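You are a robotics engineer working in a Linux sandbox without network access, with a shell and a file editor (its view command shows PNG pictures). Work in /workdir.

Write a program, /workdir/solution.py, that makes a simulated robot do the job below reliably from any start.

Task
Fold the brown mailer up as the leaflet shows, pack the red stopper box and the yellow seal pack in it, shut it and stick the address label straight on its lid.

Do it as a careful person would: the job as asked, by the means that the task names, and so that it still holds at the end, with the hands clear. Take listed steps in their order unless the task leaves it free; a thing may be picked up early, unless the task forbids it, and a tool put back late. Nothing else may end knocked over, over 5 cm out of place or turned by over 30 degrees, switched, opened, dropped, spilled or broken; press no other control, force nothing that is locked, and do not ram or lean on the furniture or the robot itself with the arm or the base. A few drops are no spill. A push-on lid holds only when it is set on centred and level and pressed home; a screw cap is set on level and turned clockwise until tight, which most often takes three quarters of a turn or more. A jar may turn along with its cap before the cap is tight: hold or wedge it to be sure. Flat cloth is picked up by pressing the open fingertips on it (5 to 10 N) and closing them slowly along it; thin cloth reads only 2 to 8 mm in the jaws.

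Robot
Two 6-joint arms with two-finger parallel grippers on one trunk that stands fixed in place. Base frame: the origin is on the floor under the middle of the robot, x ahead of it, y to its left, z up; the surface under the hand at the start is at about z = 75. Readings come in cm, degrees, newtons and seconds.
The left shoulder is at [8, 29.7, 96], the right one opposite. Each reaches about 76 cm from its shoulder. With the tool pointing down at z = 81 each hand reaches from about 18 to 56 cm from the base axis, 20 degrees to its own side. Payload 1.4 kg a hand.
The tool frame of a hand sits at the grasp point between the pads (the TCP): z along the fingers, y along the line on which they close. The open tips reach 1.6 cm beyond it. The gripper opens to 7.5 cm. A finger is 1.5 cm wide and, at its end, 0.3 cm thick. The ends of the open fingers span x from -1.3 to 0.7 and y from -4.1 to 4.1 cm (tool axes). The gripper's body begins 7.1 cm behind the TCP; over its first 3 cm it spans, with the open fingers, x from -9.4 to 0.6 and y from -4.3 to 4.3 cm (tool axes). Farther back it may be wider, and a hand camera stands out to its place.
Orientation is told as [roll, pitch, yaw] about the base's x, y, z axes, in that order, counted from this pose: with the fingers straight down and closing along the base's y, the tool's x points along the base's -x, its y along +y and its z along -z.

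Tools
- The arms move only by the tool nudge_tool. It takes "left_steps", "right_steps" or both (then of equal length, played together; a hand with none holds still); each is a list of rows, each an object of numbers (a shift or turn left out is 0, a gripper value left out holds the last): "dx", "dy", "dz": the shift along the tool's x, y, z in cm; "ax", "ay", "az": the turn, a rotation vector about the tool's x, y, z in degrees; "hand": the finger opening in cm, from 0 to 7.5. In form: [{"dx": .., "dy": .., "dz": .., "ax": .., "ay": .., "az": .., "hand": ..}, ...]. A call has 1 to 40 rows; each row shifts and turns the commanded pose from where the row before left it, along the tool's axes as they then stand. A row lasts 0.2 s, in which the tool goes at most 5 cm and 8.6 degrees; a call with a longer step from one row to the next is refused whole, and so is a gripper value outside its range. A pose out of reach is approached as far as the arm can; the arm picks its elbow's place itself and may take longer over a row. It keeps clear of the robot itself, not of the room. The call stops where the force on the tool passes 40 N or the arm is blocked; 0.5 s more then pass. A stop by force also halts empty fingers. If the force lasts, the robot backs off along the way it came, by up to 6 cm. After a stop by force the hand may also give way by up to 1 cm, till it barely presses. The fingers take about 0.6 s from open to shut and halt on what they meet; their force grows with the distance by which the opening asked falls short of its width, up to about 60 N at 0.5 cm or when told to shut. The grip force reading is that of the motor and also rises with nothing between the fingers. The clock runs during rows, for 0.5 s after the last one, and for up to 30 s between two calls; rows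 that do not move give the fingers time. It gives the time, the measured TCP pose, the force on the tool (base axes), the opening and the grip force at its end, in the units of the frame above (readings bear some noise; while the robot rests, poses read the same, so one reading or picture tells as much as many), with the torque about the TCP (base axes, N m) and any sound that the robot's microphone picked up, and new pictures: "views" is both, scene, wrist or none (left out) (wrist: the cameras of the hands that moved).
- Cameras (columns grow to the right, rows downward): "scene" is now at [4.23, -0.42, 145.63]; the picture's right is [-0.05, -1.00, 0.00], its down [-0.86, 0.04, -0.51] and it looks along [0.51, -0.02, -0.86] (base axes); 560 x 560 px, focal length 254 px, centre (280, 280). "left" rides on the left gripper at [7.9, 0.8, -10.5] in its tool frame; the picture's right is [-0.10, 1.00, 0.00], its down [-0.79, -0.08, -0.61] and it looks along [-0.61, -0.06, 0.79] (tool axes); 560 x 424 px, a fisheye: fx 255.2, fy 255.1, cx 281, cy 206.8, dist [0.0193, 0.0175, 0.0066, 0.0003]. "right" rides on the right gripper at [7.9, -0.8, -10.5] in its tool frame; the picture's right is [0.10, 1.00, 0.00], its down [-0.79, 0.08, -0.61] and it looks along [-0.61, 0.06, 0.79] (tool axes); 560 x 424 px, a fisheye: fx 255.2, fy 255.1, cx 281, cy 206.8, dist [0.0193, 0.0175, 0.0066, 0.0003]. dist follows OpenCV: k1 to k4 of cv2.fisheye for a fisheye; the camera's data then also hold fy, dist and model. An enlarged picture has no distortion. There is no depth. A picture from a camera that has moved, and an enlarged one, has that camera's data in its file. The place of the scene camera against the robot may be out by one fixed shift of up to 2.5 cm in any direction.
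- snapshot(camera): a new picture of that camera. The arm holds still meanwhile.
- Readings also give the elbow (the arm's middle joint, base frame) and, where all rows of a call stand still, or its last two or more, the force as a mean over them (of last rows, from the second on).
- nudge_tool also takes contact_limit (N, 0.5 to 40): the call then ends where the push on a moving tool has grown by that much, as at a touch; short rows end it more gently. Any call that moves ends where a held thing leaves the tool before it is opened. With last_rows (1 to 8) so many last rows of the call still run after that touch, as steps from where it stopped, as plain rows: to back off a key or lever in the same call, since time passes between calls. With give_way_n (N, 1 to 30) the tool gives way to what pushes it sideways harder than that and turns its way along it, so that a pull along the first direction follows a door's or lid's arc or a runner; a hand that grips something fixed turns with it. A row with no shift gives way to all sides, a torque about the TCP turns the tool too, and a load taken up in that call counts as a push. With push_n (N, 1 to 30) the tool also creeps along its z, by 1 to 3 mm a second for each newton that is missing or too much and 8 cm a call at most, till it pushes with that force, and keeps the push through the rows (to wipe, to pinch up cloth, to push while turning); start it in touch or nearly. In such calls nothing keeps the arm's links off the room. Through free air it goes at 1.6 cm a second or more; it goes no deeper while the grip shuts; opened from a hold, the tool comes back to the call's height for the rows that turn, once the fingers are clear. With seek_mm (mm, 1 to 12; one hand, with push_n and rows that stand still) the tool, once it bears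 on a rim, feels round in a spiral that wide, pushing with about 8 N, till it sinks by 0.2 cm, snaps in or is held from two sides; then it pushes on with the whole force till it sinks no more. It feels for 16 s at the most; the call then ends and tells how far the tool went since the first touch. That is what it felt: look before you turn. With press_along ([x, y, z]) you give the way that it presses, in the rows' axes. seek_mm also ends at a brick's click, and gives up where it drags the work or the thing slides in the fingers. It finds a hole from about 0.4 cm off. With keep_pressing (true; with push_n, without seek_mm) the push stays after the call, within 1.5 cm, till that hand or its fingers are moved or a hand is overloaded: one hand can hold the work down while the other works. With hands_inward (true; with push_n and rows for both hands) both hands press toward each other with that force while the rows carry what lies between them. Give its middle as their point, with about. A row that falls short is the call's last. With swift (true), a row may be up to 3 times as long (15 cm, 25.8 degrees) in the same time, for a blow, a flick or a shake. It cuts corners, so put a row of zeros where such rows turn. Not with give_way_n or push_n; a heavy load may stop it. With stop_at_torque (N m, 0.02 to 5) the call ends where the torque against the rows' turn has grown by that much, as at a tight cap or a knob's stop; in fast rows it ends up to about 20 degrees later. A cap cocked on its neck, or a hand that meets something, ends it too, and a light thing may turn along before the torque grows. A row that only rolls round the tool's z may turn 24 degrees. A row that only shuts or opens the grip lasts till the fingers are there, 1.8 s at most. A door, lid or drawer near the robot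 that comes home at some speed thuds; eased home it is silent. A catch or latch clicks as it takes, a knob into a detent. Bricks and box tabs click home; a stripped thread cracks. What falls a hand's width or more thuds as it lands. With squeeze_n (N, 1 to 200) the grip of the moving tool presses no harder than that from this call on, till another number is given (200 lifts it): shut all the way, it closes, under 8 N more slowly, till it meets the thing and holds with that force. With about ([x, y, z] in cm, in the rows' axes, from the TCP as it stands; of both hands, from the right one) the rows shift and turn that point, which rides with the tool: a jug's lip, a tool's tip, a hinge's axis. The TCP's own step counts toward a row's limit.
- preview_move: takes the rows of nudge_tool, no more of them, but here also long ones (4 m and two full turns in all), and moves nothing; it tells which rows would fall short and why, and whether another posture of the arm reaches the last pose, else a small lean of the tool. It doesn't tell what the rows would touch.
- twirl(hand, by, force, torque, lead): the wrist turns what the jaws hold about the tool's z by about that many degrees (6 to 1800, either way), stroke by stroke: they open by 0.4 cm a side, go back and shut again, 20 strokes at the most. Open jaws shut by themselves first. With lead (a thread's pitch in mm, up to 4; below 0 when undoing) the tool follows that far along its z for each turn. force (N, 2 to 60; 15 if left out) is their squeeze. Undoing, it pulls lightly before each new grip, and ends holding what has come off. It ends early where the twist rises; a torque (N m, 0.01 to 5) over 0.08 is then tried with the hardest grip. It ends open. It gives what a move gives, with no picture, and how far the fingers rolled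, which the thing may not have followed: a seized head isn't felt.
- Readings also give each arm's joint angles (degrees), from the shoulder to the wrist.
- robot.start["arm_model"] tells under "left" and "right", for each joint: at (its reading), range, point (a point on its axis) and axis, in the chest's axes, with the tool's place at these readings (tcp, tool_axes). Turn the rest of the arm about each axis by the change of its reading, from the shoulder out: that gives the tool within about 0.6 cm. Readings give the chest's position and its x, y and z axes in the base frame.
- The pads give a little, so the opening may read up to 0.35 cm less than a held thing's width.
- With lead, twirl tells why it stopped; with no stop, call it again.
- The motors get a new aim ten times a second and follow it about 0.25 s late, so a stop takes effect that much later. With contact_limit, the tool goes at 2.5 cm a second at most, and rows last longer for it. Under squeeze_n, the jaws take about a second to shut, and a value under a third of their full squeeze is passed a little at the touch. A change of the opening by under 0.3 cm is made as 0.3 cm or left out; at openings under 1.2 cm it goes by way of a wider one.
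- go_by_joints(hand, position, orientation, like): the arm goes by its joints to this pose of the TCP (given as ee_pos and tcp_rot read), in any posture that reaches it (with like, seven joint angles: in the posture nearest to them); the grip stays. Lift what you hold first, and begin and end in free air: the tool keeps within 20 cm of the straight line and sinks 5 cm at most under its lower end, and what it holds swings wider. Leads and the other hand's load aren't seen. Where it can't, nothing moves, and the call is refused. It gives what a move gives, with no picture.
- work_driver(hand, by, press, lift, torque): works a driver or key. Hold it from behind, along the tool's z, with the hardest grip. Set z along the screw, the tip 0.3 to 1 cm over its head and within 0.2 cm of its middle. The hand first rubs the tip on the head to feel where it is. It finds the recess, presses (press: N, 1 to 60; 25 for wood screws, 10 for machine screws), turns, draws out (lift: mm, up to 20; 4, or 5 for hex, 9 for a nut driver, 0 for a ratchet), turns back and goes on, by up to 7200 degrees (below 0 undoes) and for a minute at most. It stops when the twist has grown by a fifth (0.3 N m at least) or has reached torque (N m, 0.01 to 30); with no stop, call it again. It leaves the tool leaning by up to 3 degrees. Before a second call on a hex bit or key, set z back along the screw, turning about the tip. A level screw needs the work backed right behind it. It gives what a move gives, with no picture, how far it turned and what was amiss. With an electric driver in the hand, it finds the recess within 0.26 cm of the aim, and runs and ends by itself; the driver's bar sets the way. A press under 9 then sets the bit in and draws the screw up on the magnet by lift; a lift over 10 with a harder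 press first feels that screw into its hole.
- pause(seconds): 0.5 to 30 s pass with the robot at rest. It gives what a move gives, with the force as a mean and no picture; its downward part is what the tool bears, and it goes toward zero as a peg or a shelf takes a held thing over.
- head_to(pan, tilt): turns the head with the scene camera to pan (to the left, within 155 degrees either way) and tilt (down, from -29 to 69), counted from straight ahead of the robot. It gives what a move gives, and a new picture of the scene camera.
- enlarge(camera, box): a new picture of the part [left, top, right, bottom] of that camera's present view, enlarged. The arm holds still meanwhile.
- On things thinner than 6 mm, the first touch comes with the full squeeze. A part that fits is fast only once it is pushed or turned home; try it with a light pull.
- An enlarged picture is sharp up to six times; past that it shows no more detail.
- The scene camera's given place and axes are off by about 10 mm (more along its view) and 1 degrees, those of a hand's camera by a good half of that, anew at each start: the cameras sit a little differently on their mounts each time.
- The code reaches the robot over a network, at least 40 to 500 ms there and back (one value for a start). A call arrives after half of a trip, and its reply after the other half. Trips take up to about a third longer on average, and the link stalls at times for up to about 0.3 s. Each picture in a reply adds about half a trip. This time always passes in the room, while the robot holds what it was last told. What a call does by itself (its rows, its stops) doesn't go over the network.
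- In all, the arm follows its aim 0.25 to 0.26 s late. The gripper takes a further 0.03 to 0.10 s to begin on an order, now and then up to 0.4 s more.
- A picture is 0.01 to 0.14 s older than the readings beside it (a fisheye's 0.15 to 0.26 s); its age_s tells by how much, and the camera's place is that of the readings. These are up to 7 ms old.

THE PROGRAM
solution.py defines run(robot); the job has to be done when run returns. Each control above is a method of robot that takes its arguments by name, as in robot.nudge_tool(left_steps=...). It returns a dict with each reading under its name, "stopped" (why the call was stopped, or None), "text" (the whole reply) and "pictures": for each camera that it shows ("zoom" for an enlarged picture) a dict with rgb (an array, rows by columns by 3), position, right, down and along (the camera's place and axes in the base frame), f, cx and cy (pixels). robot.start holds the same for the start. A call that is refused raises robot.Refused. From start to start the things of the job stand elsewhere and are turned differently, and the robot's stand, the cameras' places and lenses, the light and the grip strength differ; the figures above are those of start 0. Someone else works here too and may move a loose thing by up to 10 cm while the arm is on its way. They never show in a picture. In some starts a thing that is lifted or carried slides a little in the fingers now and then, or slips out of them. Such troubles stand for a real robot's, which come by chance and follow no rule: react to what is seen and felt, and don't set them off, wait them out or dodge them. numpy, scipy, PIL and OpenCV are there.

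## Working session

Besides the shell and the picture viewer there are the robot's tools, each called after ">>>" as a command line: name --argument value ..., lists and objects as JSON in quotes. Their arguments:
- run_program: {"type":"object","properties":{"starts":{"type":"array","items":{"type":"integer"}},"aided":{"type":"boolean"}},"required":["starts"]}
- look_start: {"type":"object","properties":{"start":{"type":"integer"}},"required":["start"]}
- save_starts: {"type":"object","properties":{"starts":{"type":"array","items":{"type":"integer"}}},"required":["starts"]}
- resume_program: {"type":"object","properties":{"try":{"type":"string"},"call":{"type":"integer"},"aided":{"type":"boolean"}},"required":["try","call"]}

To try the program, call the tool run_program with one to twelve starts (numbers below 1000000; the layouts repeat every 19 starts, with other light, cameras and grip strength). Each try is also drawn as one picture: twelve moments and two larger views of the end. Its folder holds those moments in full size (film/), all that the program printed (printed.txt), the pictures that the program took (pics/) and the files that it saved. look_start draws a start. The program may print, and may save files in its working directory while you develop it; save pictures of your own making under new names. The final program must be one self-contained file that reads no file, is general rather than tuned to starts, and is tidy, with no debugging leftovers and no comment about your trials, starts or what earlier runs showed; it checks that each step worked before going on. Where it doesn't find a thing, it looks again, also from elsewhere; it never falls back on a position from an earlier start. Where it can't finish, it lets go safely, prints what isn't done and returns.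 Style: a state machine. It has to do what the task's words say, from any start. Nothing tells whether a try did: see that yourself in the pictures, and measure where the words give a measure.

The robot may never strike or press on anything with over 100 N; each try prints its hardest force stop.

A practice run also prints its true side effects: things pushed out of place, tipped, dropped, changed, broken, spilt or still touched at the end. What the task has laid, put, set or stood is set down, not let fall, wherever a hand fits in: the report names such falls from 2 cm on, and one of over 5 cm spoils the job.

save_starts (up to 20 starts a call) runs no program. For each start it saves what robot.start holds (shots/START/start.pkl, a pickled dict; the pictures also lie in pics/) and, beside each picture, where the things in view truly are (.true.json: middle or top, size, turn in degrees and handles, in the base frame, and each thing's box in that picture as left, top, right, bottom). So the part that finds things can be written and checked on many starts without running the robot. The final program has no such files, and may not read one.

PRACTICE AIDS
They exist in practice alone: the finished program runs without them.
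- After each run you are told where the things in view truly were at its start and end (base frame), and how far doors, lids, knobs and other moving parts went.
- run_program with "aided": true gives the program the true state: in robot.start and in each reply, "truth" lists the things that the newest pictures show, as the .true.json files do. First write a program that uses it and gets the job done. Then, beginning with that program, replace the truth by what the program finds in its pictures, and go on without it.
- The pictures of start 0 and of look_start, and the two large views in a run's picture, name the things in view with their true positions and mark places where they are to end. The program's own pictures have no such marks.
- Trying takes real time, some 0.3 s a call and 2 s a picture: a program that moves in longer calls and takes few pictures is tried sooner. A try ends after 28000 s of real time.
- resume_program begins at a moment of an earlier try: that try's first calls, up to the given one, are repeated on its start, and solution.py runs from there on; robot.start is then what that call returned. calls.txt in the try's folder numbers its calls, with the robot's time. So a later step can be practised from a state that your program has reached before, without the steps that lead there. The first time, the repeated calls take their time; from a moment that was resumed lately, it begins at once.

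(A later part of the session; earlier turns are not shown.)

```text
truly, at the start (base frame, cm): brown mailer middle [41.4, -2.8, 75.1], turned -81.0 degrees; red stopper box middle [53.2, 23.1, 76.4], turned -175.0 degrees; brown mailer inside top [41.8, -2.7, 75.3], turned -81.0 degrees; yellow seal pack middle [75.7, 12.2, 75.9], turned -44.0 degrees; address label middle [59.4, -33.2, 82.5], turned -107.0 degrees; brown mailer right front ear middle [33.9, -16.4, 75.1], turned to -0.0 degrees (shut 90.0, open 0.0); brown mailer left front ear middle [30.1, 7.9, 75.1], turned to -0.0 degrees (shut 90.0, open 0.0); brown mailer left wall top middle [38.8, 14.3, 75.1], turned to 0.0 degrees (shut 90.0, open 0.0); brown mailer left inner wall middle [38.2, 18.1, 75.1], turned to 0.0 degrees (shut 90.0, open 0.0); brown mailer left outer wall middle [39.4, 10.5, 75.1], turned to 0.0 degrees (shut 90.0, open 0.0); brown mailer front wall middle [31.9, -4.3, 75.1], turned to 0.0 degrees (shut 90.0, open 0.0); brown mailer right outer wall middle [43.5, -16.0, 75.1], turned to 0.0 degrees (shut 90.0, open 0.0); brown mailer right wall top middle [44.1, -19.9, 75.1], turned to 0.0 degrees (shut 90.0, open 0.0); brown mailer right inner wall middle [44.7, -23.6, 75.1], turned to 0.0 degrees (shut 90.0, open 0.0); brown mailer left back ear middle [49.0, 10.8, 75.1], turned to 0.0 degrees (shut 90.0, open 0.0); brown mailer right back ear middle [52.8, -13.4, 75.1], turned to 0.0 degrees (shut 90.0, open 0.0)
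truly, at the end (base frame, cm): brown mailer middle [44.2, 6.9, 75.1], turned -90.0 degrees; red stopper box middle [58.5, 24.3, 76.4], turned 172.0 degrees; brown mailer inside top [44.6, 6.9, 75.3], turned -90.0 degrees; yellow seal pack middle [77.7, 12.4, 75.9], turned -63.0 degrees; address label middle [59.4, -33.2, 82.5], turned -107.0 degrees; brown mailer left front ear middle [40.8, 16.4, 78.6], turned to 89.5 degrees (shut 90.0, open 0.0); brown mailer left wall top middle [44.2, 16.4, 82.3], turned to 82.6 degrees (shut 90.0, open 0.0); brown mailer left lid wing middle [50.5, 18.2, 88.3], turned to 1.0 degrees (shut 90.0, open 0.0); brown mailer left outer wall middle [44.2, 16.7, 78.7], turned to 89.6 degrees (shut 90.0, open 0.0); brown mailer left inner wall middle [44.2, 16.0, 78.8], turned to 96.8 degrees (shut 90.0, open 0.0); brown mailer left back ear middle [47.6, 16.4, 78.6], turned to 89.5 degrees (shut 90.0, open 0.0); brown mailer front wall middle [38.0, 6.8, 78.7], turned to 89.1 degrees (shut 90.0, open 0.0); brown mailer tuck flap middle [50.7, 6.9, 97.4], turned to 1.0 degrees (shut 90.0, open 0.0)
truly, parts that move: brown mailer right front ear turns from 90 (shut) to 0 (open) degrees: -0 at the start, -76.8 to 159 on the way, 89.5 at the end; brown mailer left front ear turns from 90 (shut) to 0 (open) degrees: -0 at the start, -76.8 to 157.8 on the way, 89.5 at the end; brown mailer left wall top turns from 90 (shut) to 0 (open) degrees: 0 at the start, 0 to 99.6 on the way, 82.6 at the end; brown mailer left inner wall turns from 90 (shut) to 0 (open) degrees: 0 at the start, 0 to 110.1 on the way, 96.8 at the end; brown mailer left outer wall turns from 90 (shut) to 0 (open) degrees: 0 at the start, -0.5 to 90.3 on the way, 89.6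 at the end; brown mailer front wall turns from 90 (shut) to 0 (open) degrees: 0 at the start, 0 to 161 on the way, 89.1 at the end; brown mailer right outer wall turns from 90 (shut) to 0 (open) degrees: 0 at the start, -0.2 to 90.3 on the way, 89.6 at the end; brown mailer right wall top turns from 90 (shut) to 0 (open) degrees: 0 at the start, 0 to 99.5 on the way, 88.5 at the end
Trouble in fold_back_ears: did not get the yellow seal pack squarely
Trouble in pack: found no way to take the yellow seal pack
Trouble in pack: found no way to take the yellow seal pack
```

```bash
cd /workdir/dev; ls; wc -l fin/*.py; ls ../runs | tail -20
```

```text
b.sh
blank.png
build.py
core.py
dry.py
e1.py
e2.py
e3.py
e4.py
exp0.py
f1.py
f2.py
f2_corner.py
f2_run31.py
f2_twohand.py
feas.py
fin
fitg.py
fitg2.py
fitk.py
flt.sh
fp.py
fuzz.py
geom.py
guard.py
ideal.py
lay.py
lg.sh
ls.sh
mc.sh
mcs.py
mk.py
mk1.py
mont.py
rd.py
rect.py
rep.py
rm.py
rooms.pkl
rooms19.pkl
rp.py
s1.py
s2.py
s3.py
sh.sh
sh2.sh
sim.py
t.sh
t3.py
t4.py
t_kin.py
tabs.py
top.py
vis.py
vt.py
vtest.py
wd.py
x1.py
x2.py
x3.py
   304 fin/a_core.py
   235 fin/b_shape.py
   151 fin/c_arms.py
   266 fin/d_plan.py
   270 fin/e_eyes.py
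   399 fin/f_moves.py
   739 fin/g_job.py
    34 fin/z_dev.py
    36 fin/z_run.py
  2434 total
039_start15
039_start17
039_start2
039_start3
039_start6
039_start7
039_start8
039_start9
040_start19
040_start20
040_start21
040_start23
040_start24
040_start25
040_start27
040_start29
040_start31
040_start32
040_start34
040_start36
```

```bash
cd /workdir/dev; cat fin/a_core.py
```

```text
"""Fold the mailer, pack it, shut it and label it."""
import functools
import itertools
import re
from collections import Counter, namedtuple

import cv2
import numpy as np
from scipy import ndimage
from scipy.optimize import least_squares
from scipy.spatial import cKDTree
from scipy.spatial.distance import cdist
from scipy.spatial.transform import Rotation
from scipy.special import expit


class Trouble(Exception):
    """A step did not go as it should."""


Pose = namedtuple("Pose", "p R opening", defaults=(None,))

SIDE = {"left": 1, "right": -1}
OTHER = {"left": "right", "right": "left"}
DOWN = np.diag([-1.0, 1.0, -1.0])
EX, EY, EZ = np.eye(3)


def vec(*a):
    return np.array(a, float)


def unit(v):
    return np.asarray(v, float) / np.linalg.norm(v)


def turn(axis, degrees):
    return cv2.Rodrigues(np.asarray(axis, float) * np.radians(degrees))[0]


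def rotvec(R):
    return Rotation.from_matrix(R).as_rotvec(degrees=True)


def from_rotvec(v):
    return Rotation.from_rotvec(v, degrees=True).as_matrix()


def from_rpy(rpy):
    return Rotation.from_euler("xyz", rpy, degrees=True).as_matrix() @ DOWN


def heading(v):
    return np.degrees(np.arctan2(v[1], v[0]))


def wrap(a):
    return (a + 180.0) % 360.0 - 180.0


def axes(z, x):
    """Tool axes with the fingers along z and the tool's x as near to x as can be."""
    z = unit(z)
    x = unit(np.asarray(x, float) - z * np.dot(x, z))
    return np.column_stack([x, np.cross(z, x), z])


JOINT_LOW = vec(-148, -88, 2, -88, 2, -118)
JOINT_HIGH = vec(173, 118, 175, 88, 178, 118)


def joints_for(hand, p, R):
    """Joint angles that put the TCP at p with axes R, and the least room (degrees) to a limit."""
    s = SIDE[hand]
    w = p - 16.63 * R[:, 2] - 4.4 * R[:, 0] - vec(6, 30 * s, 96)
    az = np.arctan2(w[1], w[0])
    radial, lateral = vec(np.cos(az), np.sin(az), 0), vec(-np.sin(az), np.cos(az), 0)
    z = R[:, 2]
    q6 = np.arccos(np.clip(-s * z @ lateral, -1, 1))
    pitch = np.arctan2(z @ radial, z[2]) % (2 * np.pi)
    x0 = radial * np.cos(pitch) - EZ * np.sin(pitch)
    q7 = s * np.arctan2(-np.cross(x0, R[:, 0]) @ z, x0 @ R[:, 0])
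    r, h = w @ radial - 2 - 7.4 * np.sin(pitch), w[2] - 7.4 * np.cos(pitch)
    upper, fore, bend = 26.4, np.hypot(24.5, 6), np.arctan2(6, 24.5)
    d = np.hypot(r, h)
    c = (d * d - upper ** 2 - fore ** 2) / (2 * upper * fore)
    elbow = np.arccos(np.clip(c, -1, 1))
    q2 = np.arctan2(r, h) - np.arctan2(fore * np.sin(elbow), upper + fore * np.cos(elbow))
    q4 = elbow + bend
    q = np.degrees([-s * az, q2, q4, pitch - q2 - q4, q6, q7])
    room = min((q - JOINT_LOW).min(), (JOINT_HIGH - q).min(), (upper + fore - d) * 10)
    return q, room


def chain(hand, q):
    """Points on and axes of the six joints, and the TCP's place and axes."""
    s = SIDE[hand]
    steps = (vec(6, 30 * s, 96), vec(2, 0, 0), vec(0, 0, 26.4), vec(-6, 0, 24.5), vec(0, 0, 7.4), vec(0, 0, 0))
    hinges = (-s * EZ, EY, EY, EY, -s * EX, EY)
    p, R, points, dirs = np.zeros(3), np.eye(3), [], []
    for step, hinge, angle in zip(steps, hinges, q):
        p = p + R @ step
        points.append(p)
        dirs.append(R @ hinge)
        R = R @ turn(hinge, angle)
    return np.array(points), np.array(dirs), p + R @ vec(4.4, -16.63 * s, 0), R @ axes(-s * EY, EX)


def joint_axes(hand, pose):
    return chain(hand, joints_for(hand, pose.p, pose.R)[0])[1]


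STIFFNESS = vec(80, 80, 80, 10, 10, 10)


def pushing(hand, pose, force, point):
    """The pose to ask for, so that the soft arm stands at pose and pushes with force at point."""
    q, _ = joints_for(hand, pose.p, pose.R)
    points, dirs, p0, R0 = chain(hand, q)
    torque = np.cross(dirs, (point - points) / 100) @ force
    _, _, p1, R1 = chain(hand, q + np.degrees(torque / STIFFNESS))
    return Pose(pose.p + p1 - p0, R1 @ R0.T @ pose.R, pose.opening)


def swung(pose, centre, T):
    return Pose(centre + T @ (pose.p - centre), T @ pose.R, pose.opening)


def shifted(pose, shift):
    return pose._replace(p=pose.p + shift)


def opened(pose, opening):
    return pose._replace(opening=opening)


def backed(pose, distance):
    return shifted(pose, -distance * pose.R[:, 2])


TABLE = 75.0
DECK = (13.5, 84.0)
CARD = 0.25
TIP = vec(0, 0, 1.6)


def rectangle(u0, u1, v0, v1):
    return [(u0, v0), (u1, v0), (u1, v1), (u0, v1)]


def cut_out():
    """The blank's panels: parent, a point on the crease, its axis and the outline (u to the lid, v to the left)."""
    tuck = [(25.24, 8.25), (29.6, 8.25), (31.15, 7.6), (31.8, 6.05)]
    ear = [(6.45, 9.48), (6.45, 14.75), (6.8, 15.1), (11.4, 15.1), (12.8, 12.65), (13, 9.48)]
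    wing = [(13.5, 8.7), (14.1, 10.7), (15.3, 12.2), (16.9, 13.7), (18.6, 14.85), (22.4, 14.85), (24.55, 8.7)]
    panels = {
        "base": (None, (0, 0), EX, rectangle(-6.15, 6.15, -9.83, 9.83)),
        "front wall": ("base", (-6.15, 0), EY, rectangle(-13.15, -6.15, -9.48, 9.48)),
        "back wall": ("base", (6.15, 0), -EY, rectangle(6.15, 13.23, -9.48, 9.48)),
        "lid": ("back wall", (13.23, 0), -EY, rectangle(13.23, 25.24, -8.7, 8.7)),
        "tuck flap": ("lid", (25.24, 0), -EY, tuck + [(u, -v) for u, v in tuck[::-1]]),
    }
    for hand, s in SIDE.items():
        for name, parent, v0, outline in (
                ("front ear", "front wall", 9.48, [(-u, v) for u, v in ear]),
                ("back ear", "back wall", 9.48, ear),
                ("lid wing", "lid", 8.7, wing),
                ("outer wall", "base", 9.83, rectangle(-6.27, 6.27, 9.83, 16.92)),
                ("wall top", hand + " outer wall", 16.92, rectangle(-5.85, 5.85, 16.92, 17.6)),
                ("inner wall", hand + " wall top", 17.6, [(-5.85, 17.6), (5.85, 17.6), (5.55, 24.35), (-5.55, 24.35)])):
            panels[f"{hand} {name}"] = (parent, (0, s * v0), s * EX, [(u, s * v) for u, v in outline])
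    return {name: (parent, vec(*point, 0), axis, np.c_[outline, np.zeros(len(outline))])
            for name, (parent, point, axis, outline) in panels.items()}


PANELS = cut_out()


def fill(outline, step=1.2):
    """Points all over a flat outline."""
    low, high = outline.min(0), outline.max(0)
    grid = [(u, v, 0) for u in np.arange(low[0], high[0], step) for v in np.arange(low[1], high[1], step)]
    shape = outline[:, :2].astype(np.float32)
    inside = [p for p in grid if cv2.pointPolygonTest(shape, (float(p[0]), float(p[1])), False) > 0]
    rim = [np.linspace(a, b, int(np.linalg.norm(b - a) / step) + 2) for a, b in zip(outline, np.roll(outline, -1, 0))]
    return np.vstack([np.reshape(inside, (-1, 3))] + rim)


FILLED = {name: fill(panel[3]) for name, panel in PANELS.items()}


def placements(origin, M, angles):
    """For each panel, the turn and shift that take it from the flat blank into the room."""
    placed = {"base": (M, origin + M[:, 2] * CARD / 2)}
    for name, (parent, point, axis, _) in list(PANELS.items())[1:]:
        R, t = placed[parent]
        bend = turn(axis, angles.get(name, 0))
        placed[name] = (R @ bend, t + R @ (point - bend @ point))
    return placed


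def block_points(centre, yaw, size):
    """Points on the top and the sides of a block that stands on the table."""
    a, b, height = size
    top = fill(np.c_[rectangle(-a / 2, a / 2, -b / 2, b / 2), np.zeros(4)], 1.5)
    rim = top[(np.abs(top[:, 0]) > a / 2 - 0.01) | (np.abs(top[:, 1]) > b / 2 - 0.01)]
    points = np.vstack([top + EZ * height] + [rim + EZ * z for z in np.arange(1, height - 0.5, 1.5)])
    return points @ turn(EZ, yaw).T + vec(*centre[:2], TABLE)


@functools.lru_cache(maxsize=None)
def hand_balls(opening):
    """Balls (x, y, z, radius in tool axes) that cover the fingers, the body and the camera."""
    balls = []
    for s in (1, -1):
        for z, thick in ((1.2, 0.3), (0, 0.6), (-1.5, 0.9), (-3.2, 1.6), (-5, 2.4), (-7, 2.8)):
            radius = max(0.5, thick / 2)
            for x in np.linspace(0.6 - radius, z - 2.2 + radius, int((2.8 - z) / (1.6 * radius)) + 1):
                balls.append((x, s * (opening + thick) / 2, z, radius))
    balls += [(x, y, -9, 1.9) for x in np.linspace(-7.8, -1, 4) for y in (-2.8, 0, 2.8)]
    balls += [(-4.4, 0, z, 3.3) for z in (-12, -15)]
    balls += [(2, 0, -11, 1), (4, 0, -11, 1), (6, 0, -11, 1), (8.8, 0, -11.6, 2.6)]
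    return np.array(balls)


def arm_balls(hand, q, opening):
    """Centres and radii of balls that cover the hand, the wrist and the arm, in this order."""
    points, _, p, R = chain(hand, q)
    balls = hand_balls(round(opening, 1))
    links = [np.linspace(points[5], points[3], 3), np.linspace(points[3], points[2], 7)[1:],
             np.linspace(points[2], points[1], 7)[1:]]
    centres = np.vstack([p + balls[:, :3] @ R.T] + links)
    return centres, np.r_[balls[:, 3], [3.8] * 3, [3.7] * 12]


def pose_balls(hand, pose):
    return arm_balls(hand, joints_for(hand, pose.p, pose.R)[0], pose.opening or 0)


def gap(a, b):
    """The least distance between two sets of balls."""
    return (cdist(a[0], b[0]) - a[1][:, None] - b[1]).min()


def own_room(centres, radii, hand):
    """How far an arm's balls keep from the robot's deck, its shoulder and its own upper arm."""
    moving, size = centres[:-6], radii[:-6]
    dx, dz = moving[:, 0] - DECK[0], moving[:, 2] - DECK[1]
    deck = np.hypot(np.maximum(dx, 0), np.maximum(dz, 0)) + np.minimum(np.maximum(dx, dz), 0) - size
    fixed = np.vstack([centres[-6:], vec(6, 30 * SIDE[hand], 88)])
    arm = cdist(moving[:-6], fixed).min(1) - size[:-6] - 3.7
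    return min(deck.min() - 2.5, arm.min() - 1)


class Obstacles:
    """What one arm has to keep clear of."""

    def __init__(self, hand, points, other_arm):
        self.hand, self.tree, self.other_arm = hand, cKDTree(points), other_arm

    def room(self, q, opening):
        centres, radii = arm_balls(self.hand, q, opening)
        things = (self.tree.query(centres, distance_upper_bound=12)[0] - radii).min()
        table = (centres[:, 2] - radii).min() - TABLE
        arms = gap((centres, radii), self.other_arm) - 1.5
        return min(things, table, arms, own_room(centres, radii, self.hand), 8)

    def route(self, start, goal, opening, want=3.0):
        """Joint angles to pass on the way from start to goal, and by how much the route is too tight."""
        ends = [(q, chain(self.hand, q), self.room(q, opening)) for q in (start, goal)]

        def pinch(a, b, give_up):
            worst = 0
            steps = np.linspace(a, b, int(np.abs(b - a).max() / 4) + 3)
            for q in steps[np.argsort(np.abs(np.linspace(-1, 1, len(steps))))]:
                need = min([want] + [room - 0.3 + np.abs(q - end).max() / 12 for end, _, room in ends])
                worst = max(worst, need - self.room(q, opening))
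                if worst >= give_up:
                    break
            return worst

        best, least = [start, goal], pinch(start, goal, np.inf)
        chance = np.random.default_rng(0)
        for attempt in range(150):
            if least <= 0:
                break
            spread = 4 + attempt / 8
            vias = []
            for _, (_, _, p, R), _ in ends:
                shift = chance.normal(0, spread / 2, 3) + vec(0, SIDE[self.hand] * 0.4, 0.7) * spread
                q, room = joints_for(self.hand, p + shift - R[:, 2] * chance.uniform(0, spread), R)
                if room > 6 and chance.random() < 0.75:
                    vias.append(q)
            if len(vias) < 2 and attempt % 2:
                middle = np.mean([start, goal], 0) + chance.normal(0, 2 * spread, 6)
                vias = [np.clip(middle, JOINT_LOW + (8, 8, 40, 8, 8, 8), JOINT_HIGH - 8)]
            route, worst = [start] + vias + [goal], 0
            for a, b in zip(route, route[1:]):
                worst = max(worst, pinch(a, b, least))
                if worst >= least:
                    break
            else:
                best, least = route, worst
        return best, least
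```

```bash
cd /workdir/dev; cat fin/e_eyes.py
```

```text
GAZES = ((0, 62), (22, 56), (-22, 56), (0, 48))
UNFIXED = (np.eye(3), np.zeros(3))
Sighting = namedtuple("Sighting", "axes turn shift ray")


def disc(radius):
    return cv2.getStructuringElement(cv2.MORPH_ELLIPSE, (2 * int(radius + 0.5) + 1,) * 2)


def ground(low, high, cell, height=0.0):
    """A grid of points over the table."""
    ticks = [np.arange(a, b, cell) for a, b in zip(low, high)]
    return np.stack(np.meshgrid(*ticks, [TABLE + height], indexing="ij"), -1)[:, :, 0]


def outside_of(outline, pixels):
    """How far each pixel lies outside the convex hull of the outline's points."""
    hull = outline[cv2.convexHull(outline.astype(np.float32), returnPoints=False)[:, 0]]
    normals = (np.roll(hull, -1, 0) - hull) @ vec((0, -1), (1, 0))
    normals /= np.linalg.norm(normals, axis=1, keepdims=True) + 1e-9
    return (pixels @ normals.T - (hull * normals).sum(1)).max(1)


def overlay(view, mask, points, corners_at, guesses):
    """Move a convex thing, from the best of the guesses, till it covers what the mask shows at the points.

    Gives its parameters and the share of overlap.
    """
    pixels, shown = view.project(points), view.sample(mask.astype(np.float32), points[None])[0]

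    def cover(x, blur):
        return expit(-outside_of(view.project(corners_at(x)), pixels) / view.scale(points[0]) / blur)

    x = min(guesses, key=lambda guess: np.abs(cover(guess, 0.3) - shown).sum())
    for blur in (0.3, 0.08):
        x = least_squares(lambda x: cover(x, blur) - shown, x, max_nfev=15, x_scale="jac").x
    covered = cover(x, 0.02)
    return x, np.minimum(covered, shown).sum() / max(np.maximum(covered, shown).sum(), 1)


def fingertip_error(view, pose):
    """How far from its expected place a hand's camera shows the tip of the shut fingers."""
    corner, across = pose.p + pose.R @ LOW_CORNER, pose.R[:, 1]
    out = unit(np.cross(across, corner - view.position))
    out *= np.sign(out @ pose.R[:, 2])
    a, b = np.meshgrid(np.arange(-2.5, 1.5, 0.04), np.arange(-1.6, 1.61, 0.04), indexing="ij")
    shifts = a[..., None] * out + b[..., None] * across
    light = view.sample(view.light, corner + shifts)
    parts, _ = ndimage.label(light < np.percentile(light, (8, 70)).mean())
    finger = parts == np.bincount(parts[0][parts[0] > 0], minlength=1).argmax()
    top = np.flatnonzero(finger.any(1))[-4:]
    error = shifts[top][finger[top]].mean(0) + 0.06 * out
    return error if np.linalg.norm(error) < 1.3 else np.zeros(3)


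class Eyes:
    """The cameras, and how to find the things of the job in their pictures."""

    def __init__(self, arms):
        self.arms, self.fix, self.tint, self.overview = arms, UNFIXED, None, None
        self.gaze = GAZES[0]

    def view(self, picture):
        return View(picture, self.fix, self.arms.cover(), self.tint)

    def wide(self, gaze=None):
        pan, tilt = gaze or self.gaze
        picture = self.arms.call("head_to", pan=pan, tilt=tilt)["pictures"]["scene"]
        if self.tint is None:
            self.tint = View(picture, self.fix).tint
        self.overview = self.view(picture)
        return self.overview

    def search(self, finder, *arguments):
        """Try a finder on a new wide picture and, if need be, with the head turned elsewhere."""
        for gaze in dict.fromkeys((self.gaze, *GAZES)):
            self.wide(gaze)
            found = finder(*arguments)
            if found is not None:
                break
        if gaze != self.gaze:
            self.wide()
        return found

    def close(self, point, size):
        """An enlarged picture, size cm wide, round a point."""
        half = min(round(size / 2 * self.overview.scale(point)), 279)
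        left, top = (int(x) for x in np.clip(self.overview.project(point) - half, 0, 559 - 2 * half))
        reply = self.arms.call("enlarge", camera="scene", box=[left, top, left + 2 * half, top + 2 * half])
        return self.view(reply["pictures"]["zoom"])

    def correct(self, T, start, end):
        """Put the camera right, so that what it showed at start it shows at end, turned by T."""
        R, shift = self.fix
        self.fix = T @ R, T @ (shift - start) + end
        self.overview = View(self.overview.picture, self.fix, self.overview.arms, self.tint)

    def find_blank(self):
        """The flat blank. Its size and flatness also tell the camera's height and tilt."""
        worth, shape = locate(self.overview, Shape(vec(38, 2, TABLE), np.eye(3), {}), 20, range(-180, 180, 5))
        if worth < 0.25:
            return None
        view = self.close(shape.origin + 8 * shape.M[:, 0], 68)
        shape = refine(view, shape, (3, 3, 2, 1, 1, 4), {}, (1.0, 0.6, 0.4, 0.25, 0.15, 0.1))[0]
        note("blank", worth, share_met(view, shape), shape.origin, rotvec(shape.M))
        if share_met(view, shape) < 0.3:
            return None
        T = from_rotvec(np.degrees(np.cross(shape.M[:, 2], EZ)))
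        origin = (view.position + T @ (shape.origin - view.position)) * vec(1, 1, 0) + EZ * TABLE
        self.correct(T, shape.origin, origin)
        return Shape(origin, turn(EZ, heading(T @ shape.M[:, 0])), {})

    def sight(self, hand, blank):
        """What a hand's camera tells over the flat blank: how the hand is truly turned and shifted."""
        pose = self.arms.reading(hand)
        view = View(self.arms.call("snapshot", camera=hand)["pictures"][hand], UNFIXED, self.arms.cover())
        shapes = [blank, locate(view, blank, 6, range(-9, 10, 3))[1]]
        shapes = [refine(view, s, (2, 2, 1, 4, 4, 4), {}, (1.5, 1.2, 1, 0.8, 0.6, 0.4, 0.25))[0] for s in shapes]
        shapes = [refine(view, s, (2, 2, 2, 4, 4, 4), {}, (0.25, 0.15, 0.1, 0.1))[0] for s in shapes]
        shape = max(shapes, key=lambda s: agreement(view, s))
        T = blank.M @ shape.M.T
        tcp = T @ (pose.p + fingertip_error(view, pose) - shape.origin) + blank.origin
        note("sight", hand, share_met(view, shape), rotvec(T), tcp - pose.p, fingertip_error(view, pose))
        if share_met(view, shape) < 0.35 or np.linalg.norm(rotvec(T)) > 12:
            return None
        return Sighting(joint_axes(hand, pose), rotvec(T), tcp - pose.p, unit(pose.p + pose.R @ LOW_CORNER - view.position))

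    def calibrate(self, sightings):
        """Put the hands' readings and the scene camera right, so that they agree. Gives the shift of the scene."""
        shifts = {}
        for hand, seen in sightings.items():
            # The motors tell the height well, so an error in height is the camera's, along its view.
            rows = np.vstack([np.c_[EX, EY, one.ray] for one in seen])
            shifts[hand] = np.linalg.lstsq(rows, np.concatenate([one.shift for one in seen]), rcond=None)[0] * (1, 1, 0)
        common = np.mean(list(shifts.values()), 0)
        for hand, seen in sightings.items():
            rows = np.vstack([one.axes.T for one in seen] + [np.eye(6) / 6])
            turns = np.concatenate([one.turn for one in seen] + [np.zeros(6)])
            self.arms.skew[hand] = np.linalg.lstsq(rows, turns, rcond=None)[0]
            self.arms.offset[hand] = (shifts[hand] - common) / 2
            note("calibrated", hand, self.arms.skew[hand], self.arms.offset[hand], common, rows @ self.arms.skew[hand] - turns)
        self.correct(np.eye(3), common, np.zeros(3))
        return -common

    def colour_mask(self, view, name):
        red, yellow = np.moveaxis(view.hues, 2, 0)
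        if name.startswith("red"):
            return red - 1.4 * np.abs(yellow) > 0.09
        return (yellow - 2.2 * red > 0.13) & (red > -0.11) & (view.light > 3.8)

    def item_at(self, view, name, centre, mailer):
        """The item of that colour round centre, and how well it fits."""
        points = ground(centre[:2] - 8, centre[:2] + 8, 0.25, 1).reshape(-1, 3)
        points = points[view.shows(points) & (mailer.first_hit(view.position, points)[1] < 0)]
        if len(points) < 1000:
            return None, 0
        colour = self.colour_mask(view, name)
        glare = view.light > max(5.4, np.median(view.sample(view.light, points[None])) + 0.12)
        length, width, thickness = SIZES[name]
        fits = [(None, 0)]
        for mask in (colour, colour | glare)[:1 + (glare.mean() > 0.002)]:
            mask = cv2.morphologyEx(mask.astype(np.uint8), cv2.MORPH_OPEN, disc(0.06 * view.scale(centre)))
            mask = ndimage.binary_fill_holes(cv2.morphologyEx(mask, cv2.MORPH_CLOSE, disc(0.9 * view.scale(centre))))
            inside = view.sample(mask.astype(np.float32), points[None])[0] > 0.5
            for size, bonus in (((length, width, thickness), 0.03), ((length, thickness, width), 0)):
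                if inside.sum() > 150:
                    guesses = [vec(*np.median(points[inside], 0)[:2], yaw) for yaw in range(-90, 90, 15)]
                    place, overlap = overlay(view, mask, points, lambda x: put(corners(size), x), guesses)
                    fits.append((Item(place, size), overlap + bonus))
        return max(fits, key=lambda fit: fit[1])

    def item_near(self, name, mailer, centre):
        for _ in range(2):
            centre = vec(*centre[:2], TABLE)
            item, overlap = self.item_at(self.close(centre, 26), name, centre, mailer)
            note("item", name, item and item.place, item and item.size[2], overlap)
            if item is None or np.linalg.norm(item.place[:2] - centre[:2]) < 3:
                break
            centre = item.place
        return item if overlap > 0.78 else None

    def find_item(self, name, mailer):
        """An item, on the table or in the mailer."""
        view, grid = self.overview, ground((15, -50), (90, 60), 0.4, 1.5)
        mask = view.sample(self.colour_mask(view, name).astype(np.float32), grid) > 0.5
        mask = cv2.morphologyEx(mask.astype(np.uint8), cv2.MORPH_CLOSE, disc(4))
        _, _, stats, middles = cv2.connectedComponentsWithStats(cv2.morphologyEx(mask, cv2.MORPH_OPEN, disc(2)))
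        areas = stats[:, cv2.CC_STAT_AREA] * 0.4 ** 2
        for i in np.argsort(np.abs(np.log(areas / 60)))[:5]:
            item = 8 < areas[i] < 140 and self.item_near(name, mailer, grid[round(middles[i, 1]), round(middles[i, 0])])
            if item:
                return item
        return None

    def paper_at(self, view, points, corners_at, guesses):
        """Fit the label to the white paper that the picture shows at the points."""
        points = points[view.shows(points)]
        if len(points) < 500:
            return guesses[0], 0
        paper = np.percentile(view.sample(view.light, points[None]), 95)
        mask = ndimage.binary_fill_holes((view.light > paper - 0.3) & (view.brown < 0.6)).astype(np.uint8)
        mask = cv2.morphologyEx(mask, cv2.MORPH_CLOSE, disc(0.5 * view.scale(points[0])))
        return overlay(view, ndimage.binary_fill_holes(mask), points, corners_at, guesses)

    def find_label(self):
        """The label's place on its feeder; its heading runs from its free end to the feeder."""
        grid = ground((22, -62), (78, 20), 0.5, FEEDER[2])
        light, best = self.overview.sample(self.overview.light, grid), (0, None)
        cells = ground((-11, -11), (11.1, 11.1), 0.5) - EZ * TABLE
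        for yaw in range(-80, 81, 10):
            along, across, _ = np.moveaxis(cells @ turn(EZ, yaw), 2, 0)
            paper = (np.abs(along) < LABEL[0] / 2) & (np.abs(across) < LABEL[1] / 2)
            feeder = (np.abs(along - 2) < 7) & (np.abs(across) < 5.5) & ~paper
            template = paper / paper.sum() - feeder / feeder.sum()
            score = cv2.matchTemplate(light, template.astype(np.float32), cv2.TM_CCORR)
            if score.max() > best[0]:
                best = score.max(), vec(*grid[22:, 22:][np.unravel_index(score.argmax(), score.shape)][:2], yaw)
        worth, place = best
        if worth < 0.5:
            return None
        view = self.close(put(EZ * FEEDER[2], place), 24)
        points = put(ground((-6.5, -5), (6.5, 5), 0.15, FEEDER[2] - TABLE).reshape(-1, 3), place)
        place, overlap = self.paper_at(view, points, lambda x: put(corners(LABEL, FEEDER[2]), x), [place])
        note("label", worth, place, overlap)
        return place if overlap > 0.8 else None

    def label_at(self, middle, M):
        """How a label expected at middle with axes M lies in its plane (shift and turn), and how well that fits."""
        points = (ground((-6, -4.5), (6, 4.5), 0.15).reshape(-1, 3) - EZ * TABLE) @ M.T + middle
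        return self.paper_at(self.close(middle, 20), points,
                             lambda x: (put(corners(LABEL), x) - EZ * TABLE) @ M.T + middle, [np.zeros(3)])

    def map_room(self, blank, items, label):
        """The table's outline, and points on all that stands on it and is not to be moved."""
        view, cell = self.overview, 0.5
        grid = ground((17.5, -70), (88, 65), cell)
        pixels = view.project(grid.reshape(-1, 3))

        def round_about(points, margin):
            near = outside_of(view.project(points), pixels) < margin * view.scale(points[0])
            return near.reshape(grid.shape[:2])

        logs = view.sample(view.logs, grid)
        steep = sum(ndimage.gaussian_gradient_magnitude(logs[..., i], 0.8) for i in range(3)) > 0.13
        red, yellow = np.moveaxis(view.sample(cv2.GaussianBlur(view.hues, (0, 0), 1.5), grid), 2, 0)
        gray = (np.abs(red + yellow) < 0.33) & (np.abs(red - yellow) < 0.11)
        loose = ndimage.binary_dilation((blank.first_hit(view.position, grid.reshape(-1, 3))[0] >= 0)
                                        .reshape(gray.shape), disc(4))
        parts, _ = ndimage.label(ndimage.binary_opening(gray & ~steep, disc(2)))
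        feeder = vec(*put(vec(4.15, 0, 0), label)[:2], label[2])
        beside = ndimage.binary_dilation(loose, disc(3))

        def parts_at(seeds):
            return np.isin(parts, np.flatnonzero(np.bincount(parts[seeds & (parts > 0)], minlength=1) > 20))

        table = parts_at(beside & (grid[..., 0] > blank.origin[0]))
        (front, right, _), (back, left, _) = np.percentile(grid[table], (0.2, 99.8), axis=0) + vec((-1,), (1,))
        beside |= round_about(put(corners(FEEDER), feeder), 5) & (grid[..., 0] < feeder[0])
        table |= parts_at(beside & (grid[..., 0] > front + 2))
        right = min(right, grid[table][:, 1].min())
        for item in items:
            loose |= round_about(put(corners(item.size), item.place), 3)
        unknown = ~(table | loose | round_about(put(corners(FEEDER), feeder), 2.5))
        unknown &= view.shows(grid.reshape(-1, 3)).reshape(table.shape) & (grid[..., 0] > front + 3)
        unknown = ndimage.binary_opening(unknown & (grid[..., 1] < left - 3) & (grid[..., 0] < back), disc(5))
        rim = unknown & ~ndimage.binary_erosion(unknown, disc(1)) & (np.indices(unknown.shape).sum(0) % 2 == 0)
        low = ndimage.binary_dilation(red > 0.6, disc(14))
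        fixed = [block_points(feeder, feeder[2], FEEDER), put(corners(LABEL, FEEDER[2]), label)]
        fixed += [grid[rim & (~low | (z < 4))] + EZ * z for z in np.arange(0, 26, 1.75)]
        return Room(self.arms, rectangle(front, back, right, left), np.vstack(fixed))
```

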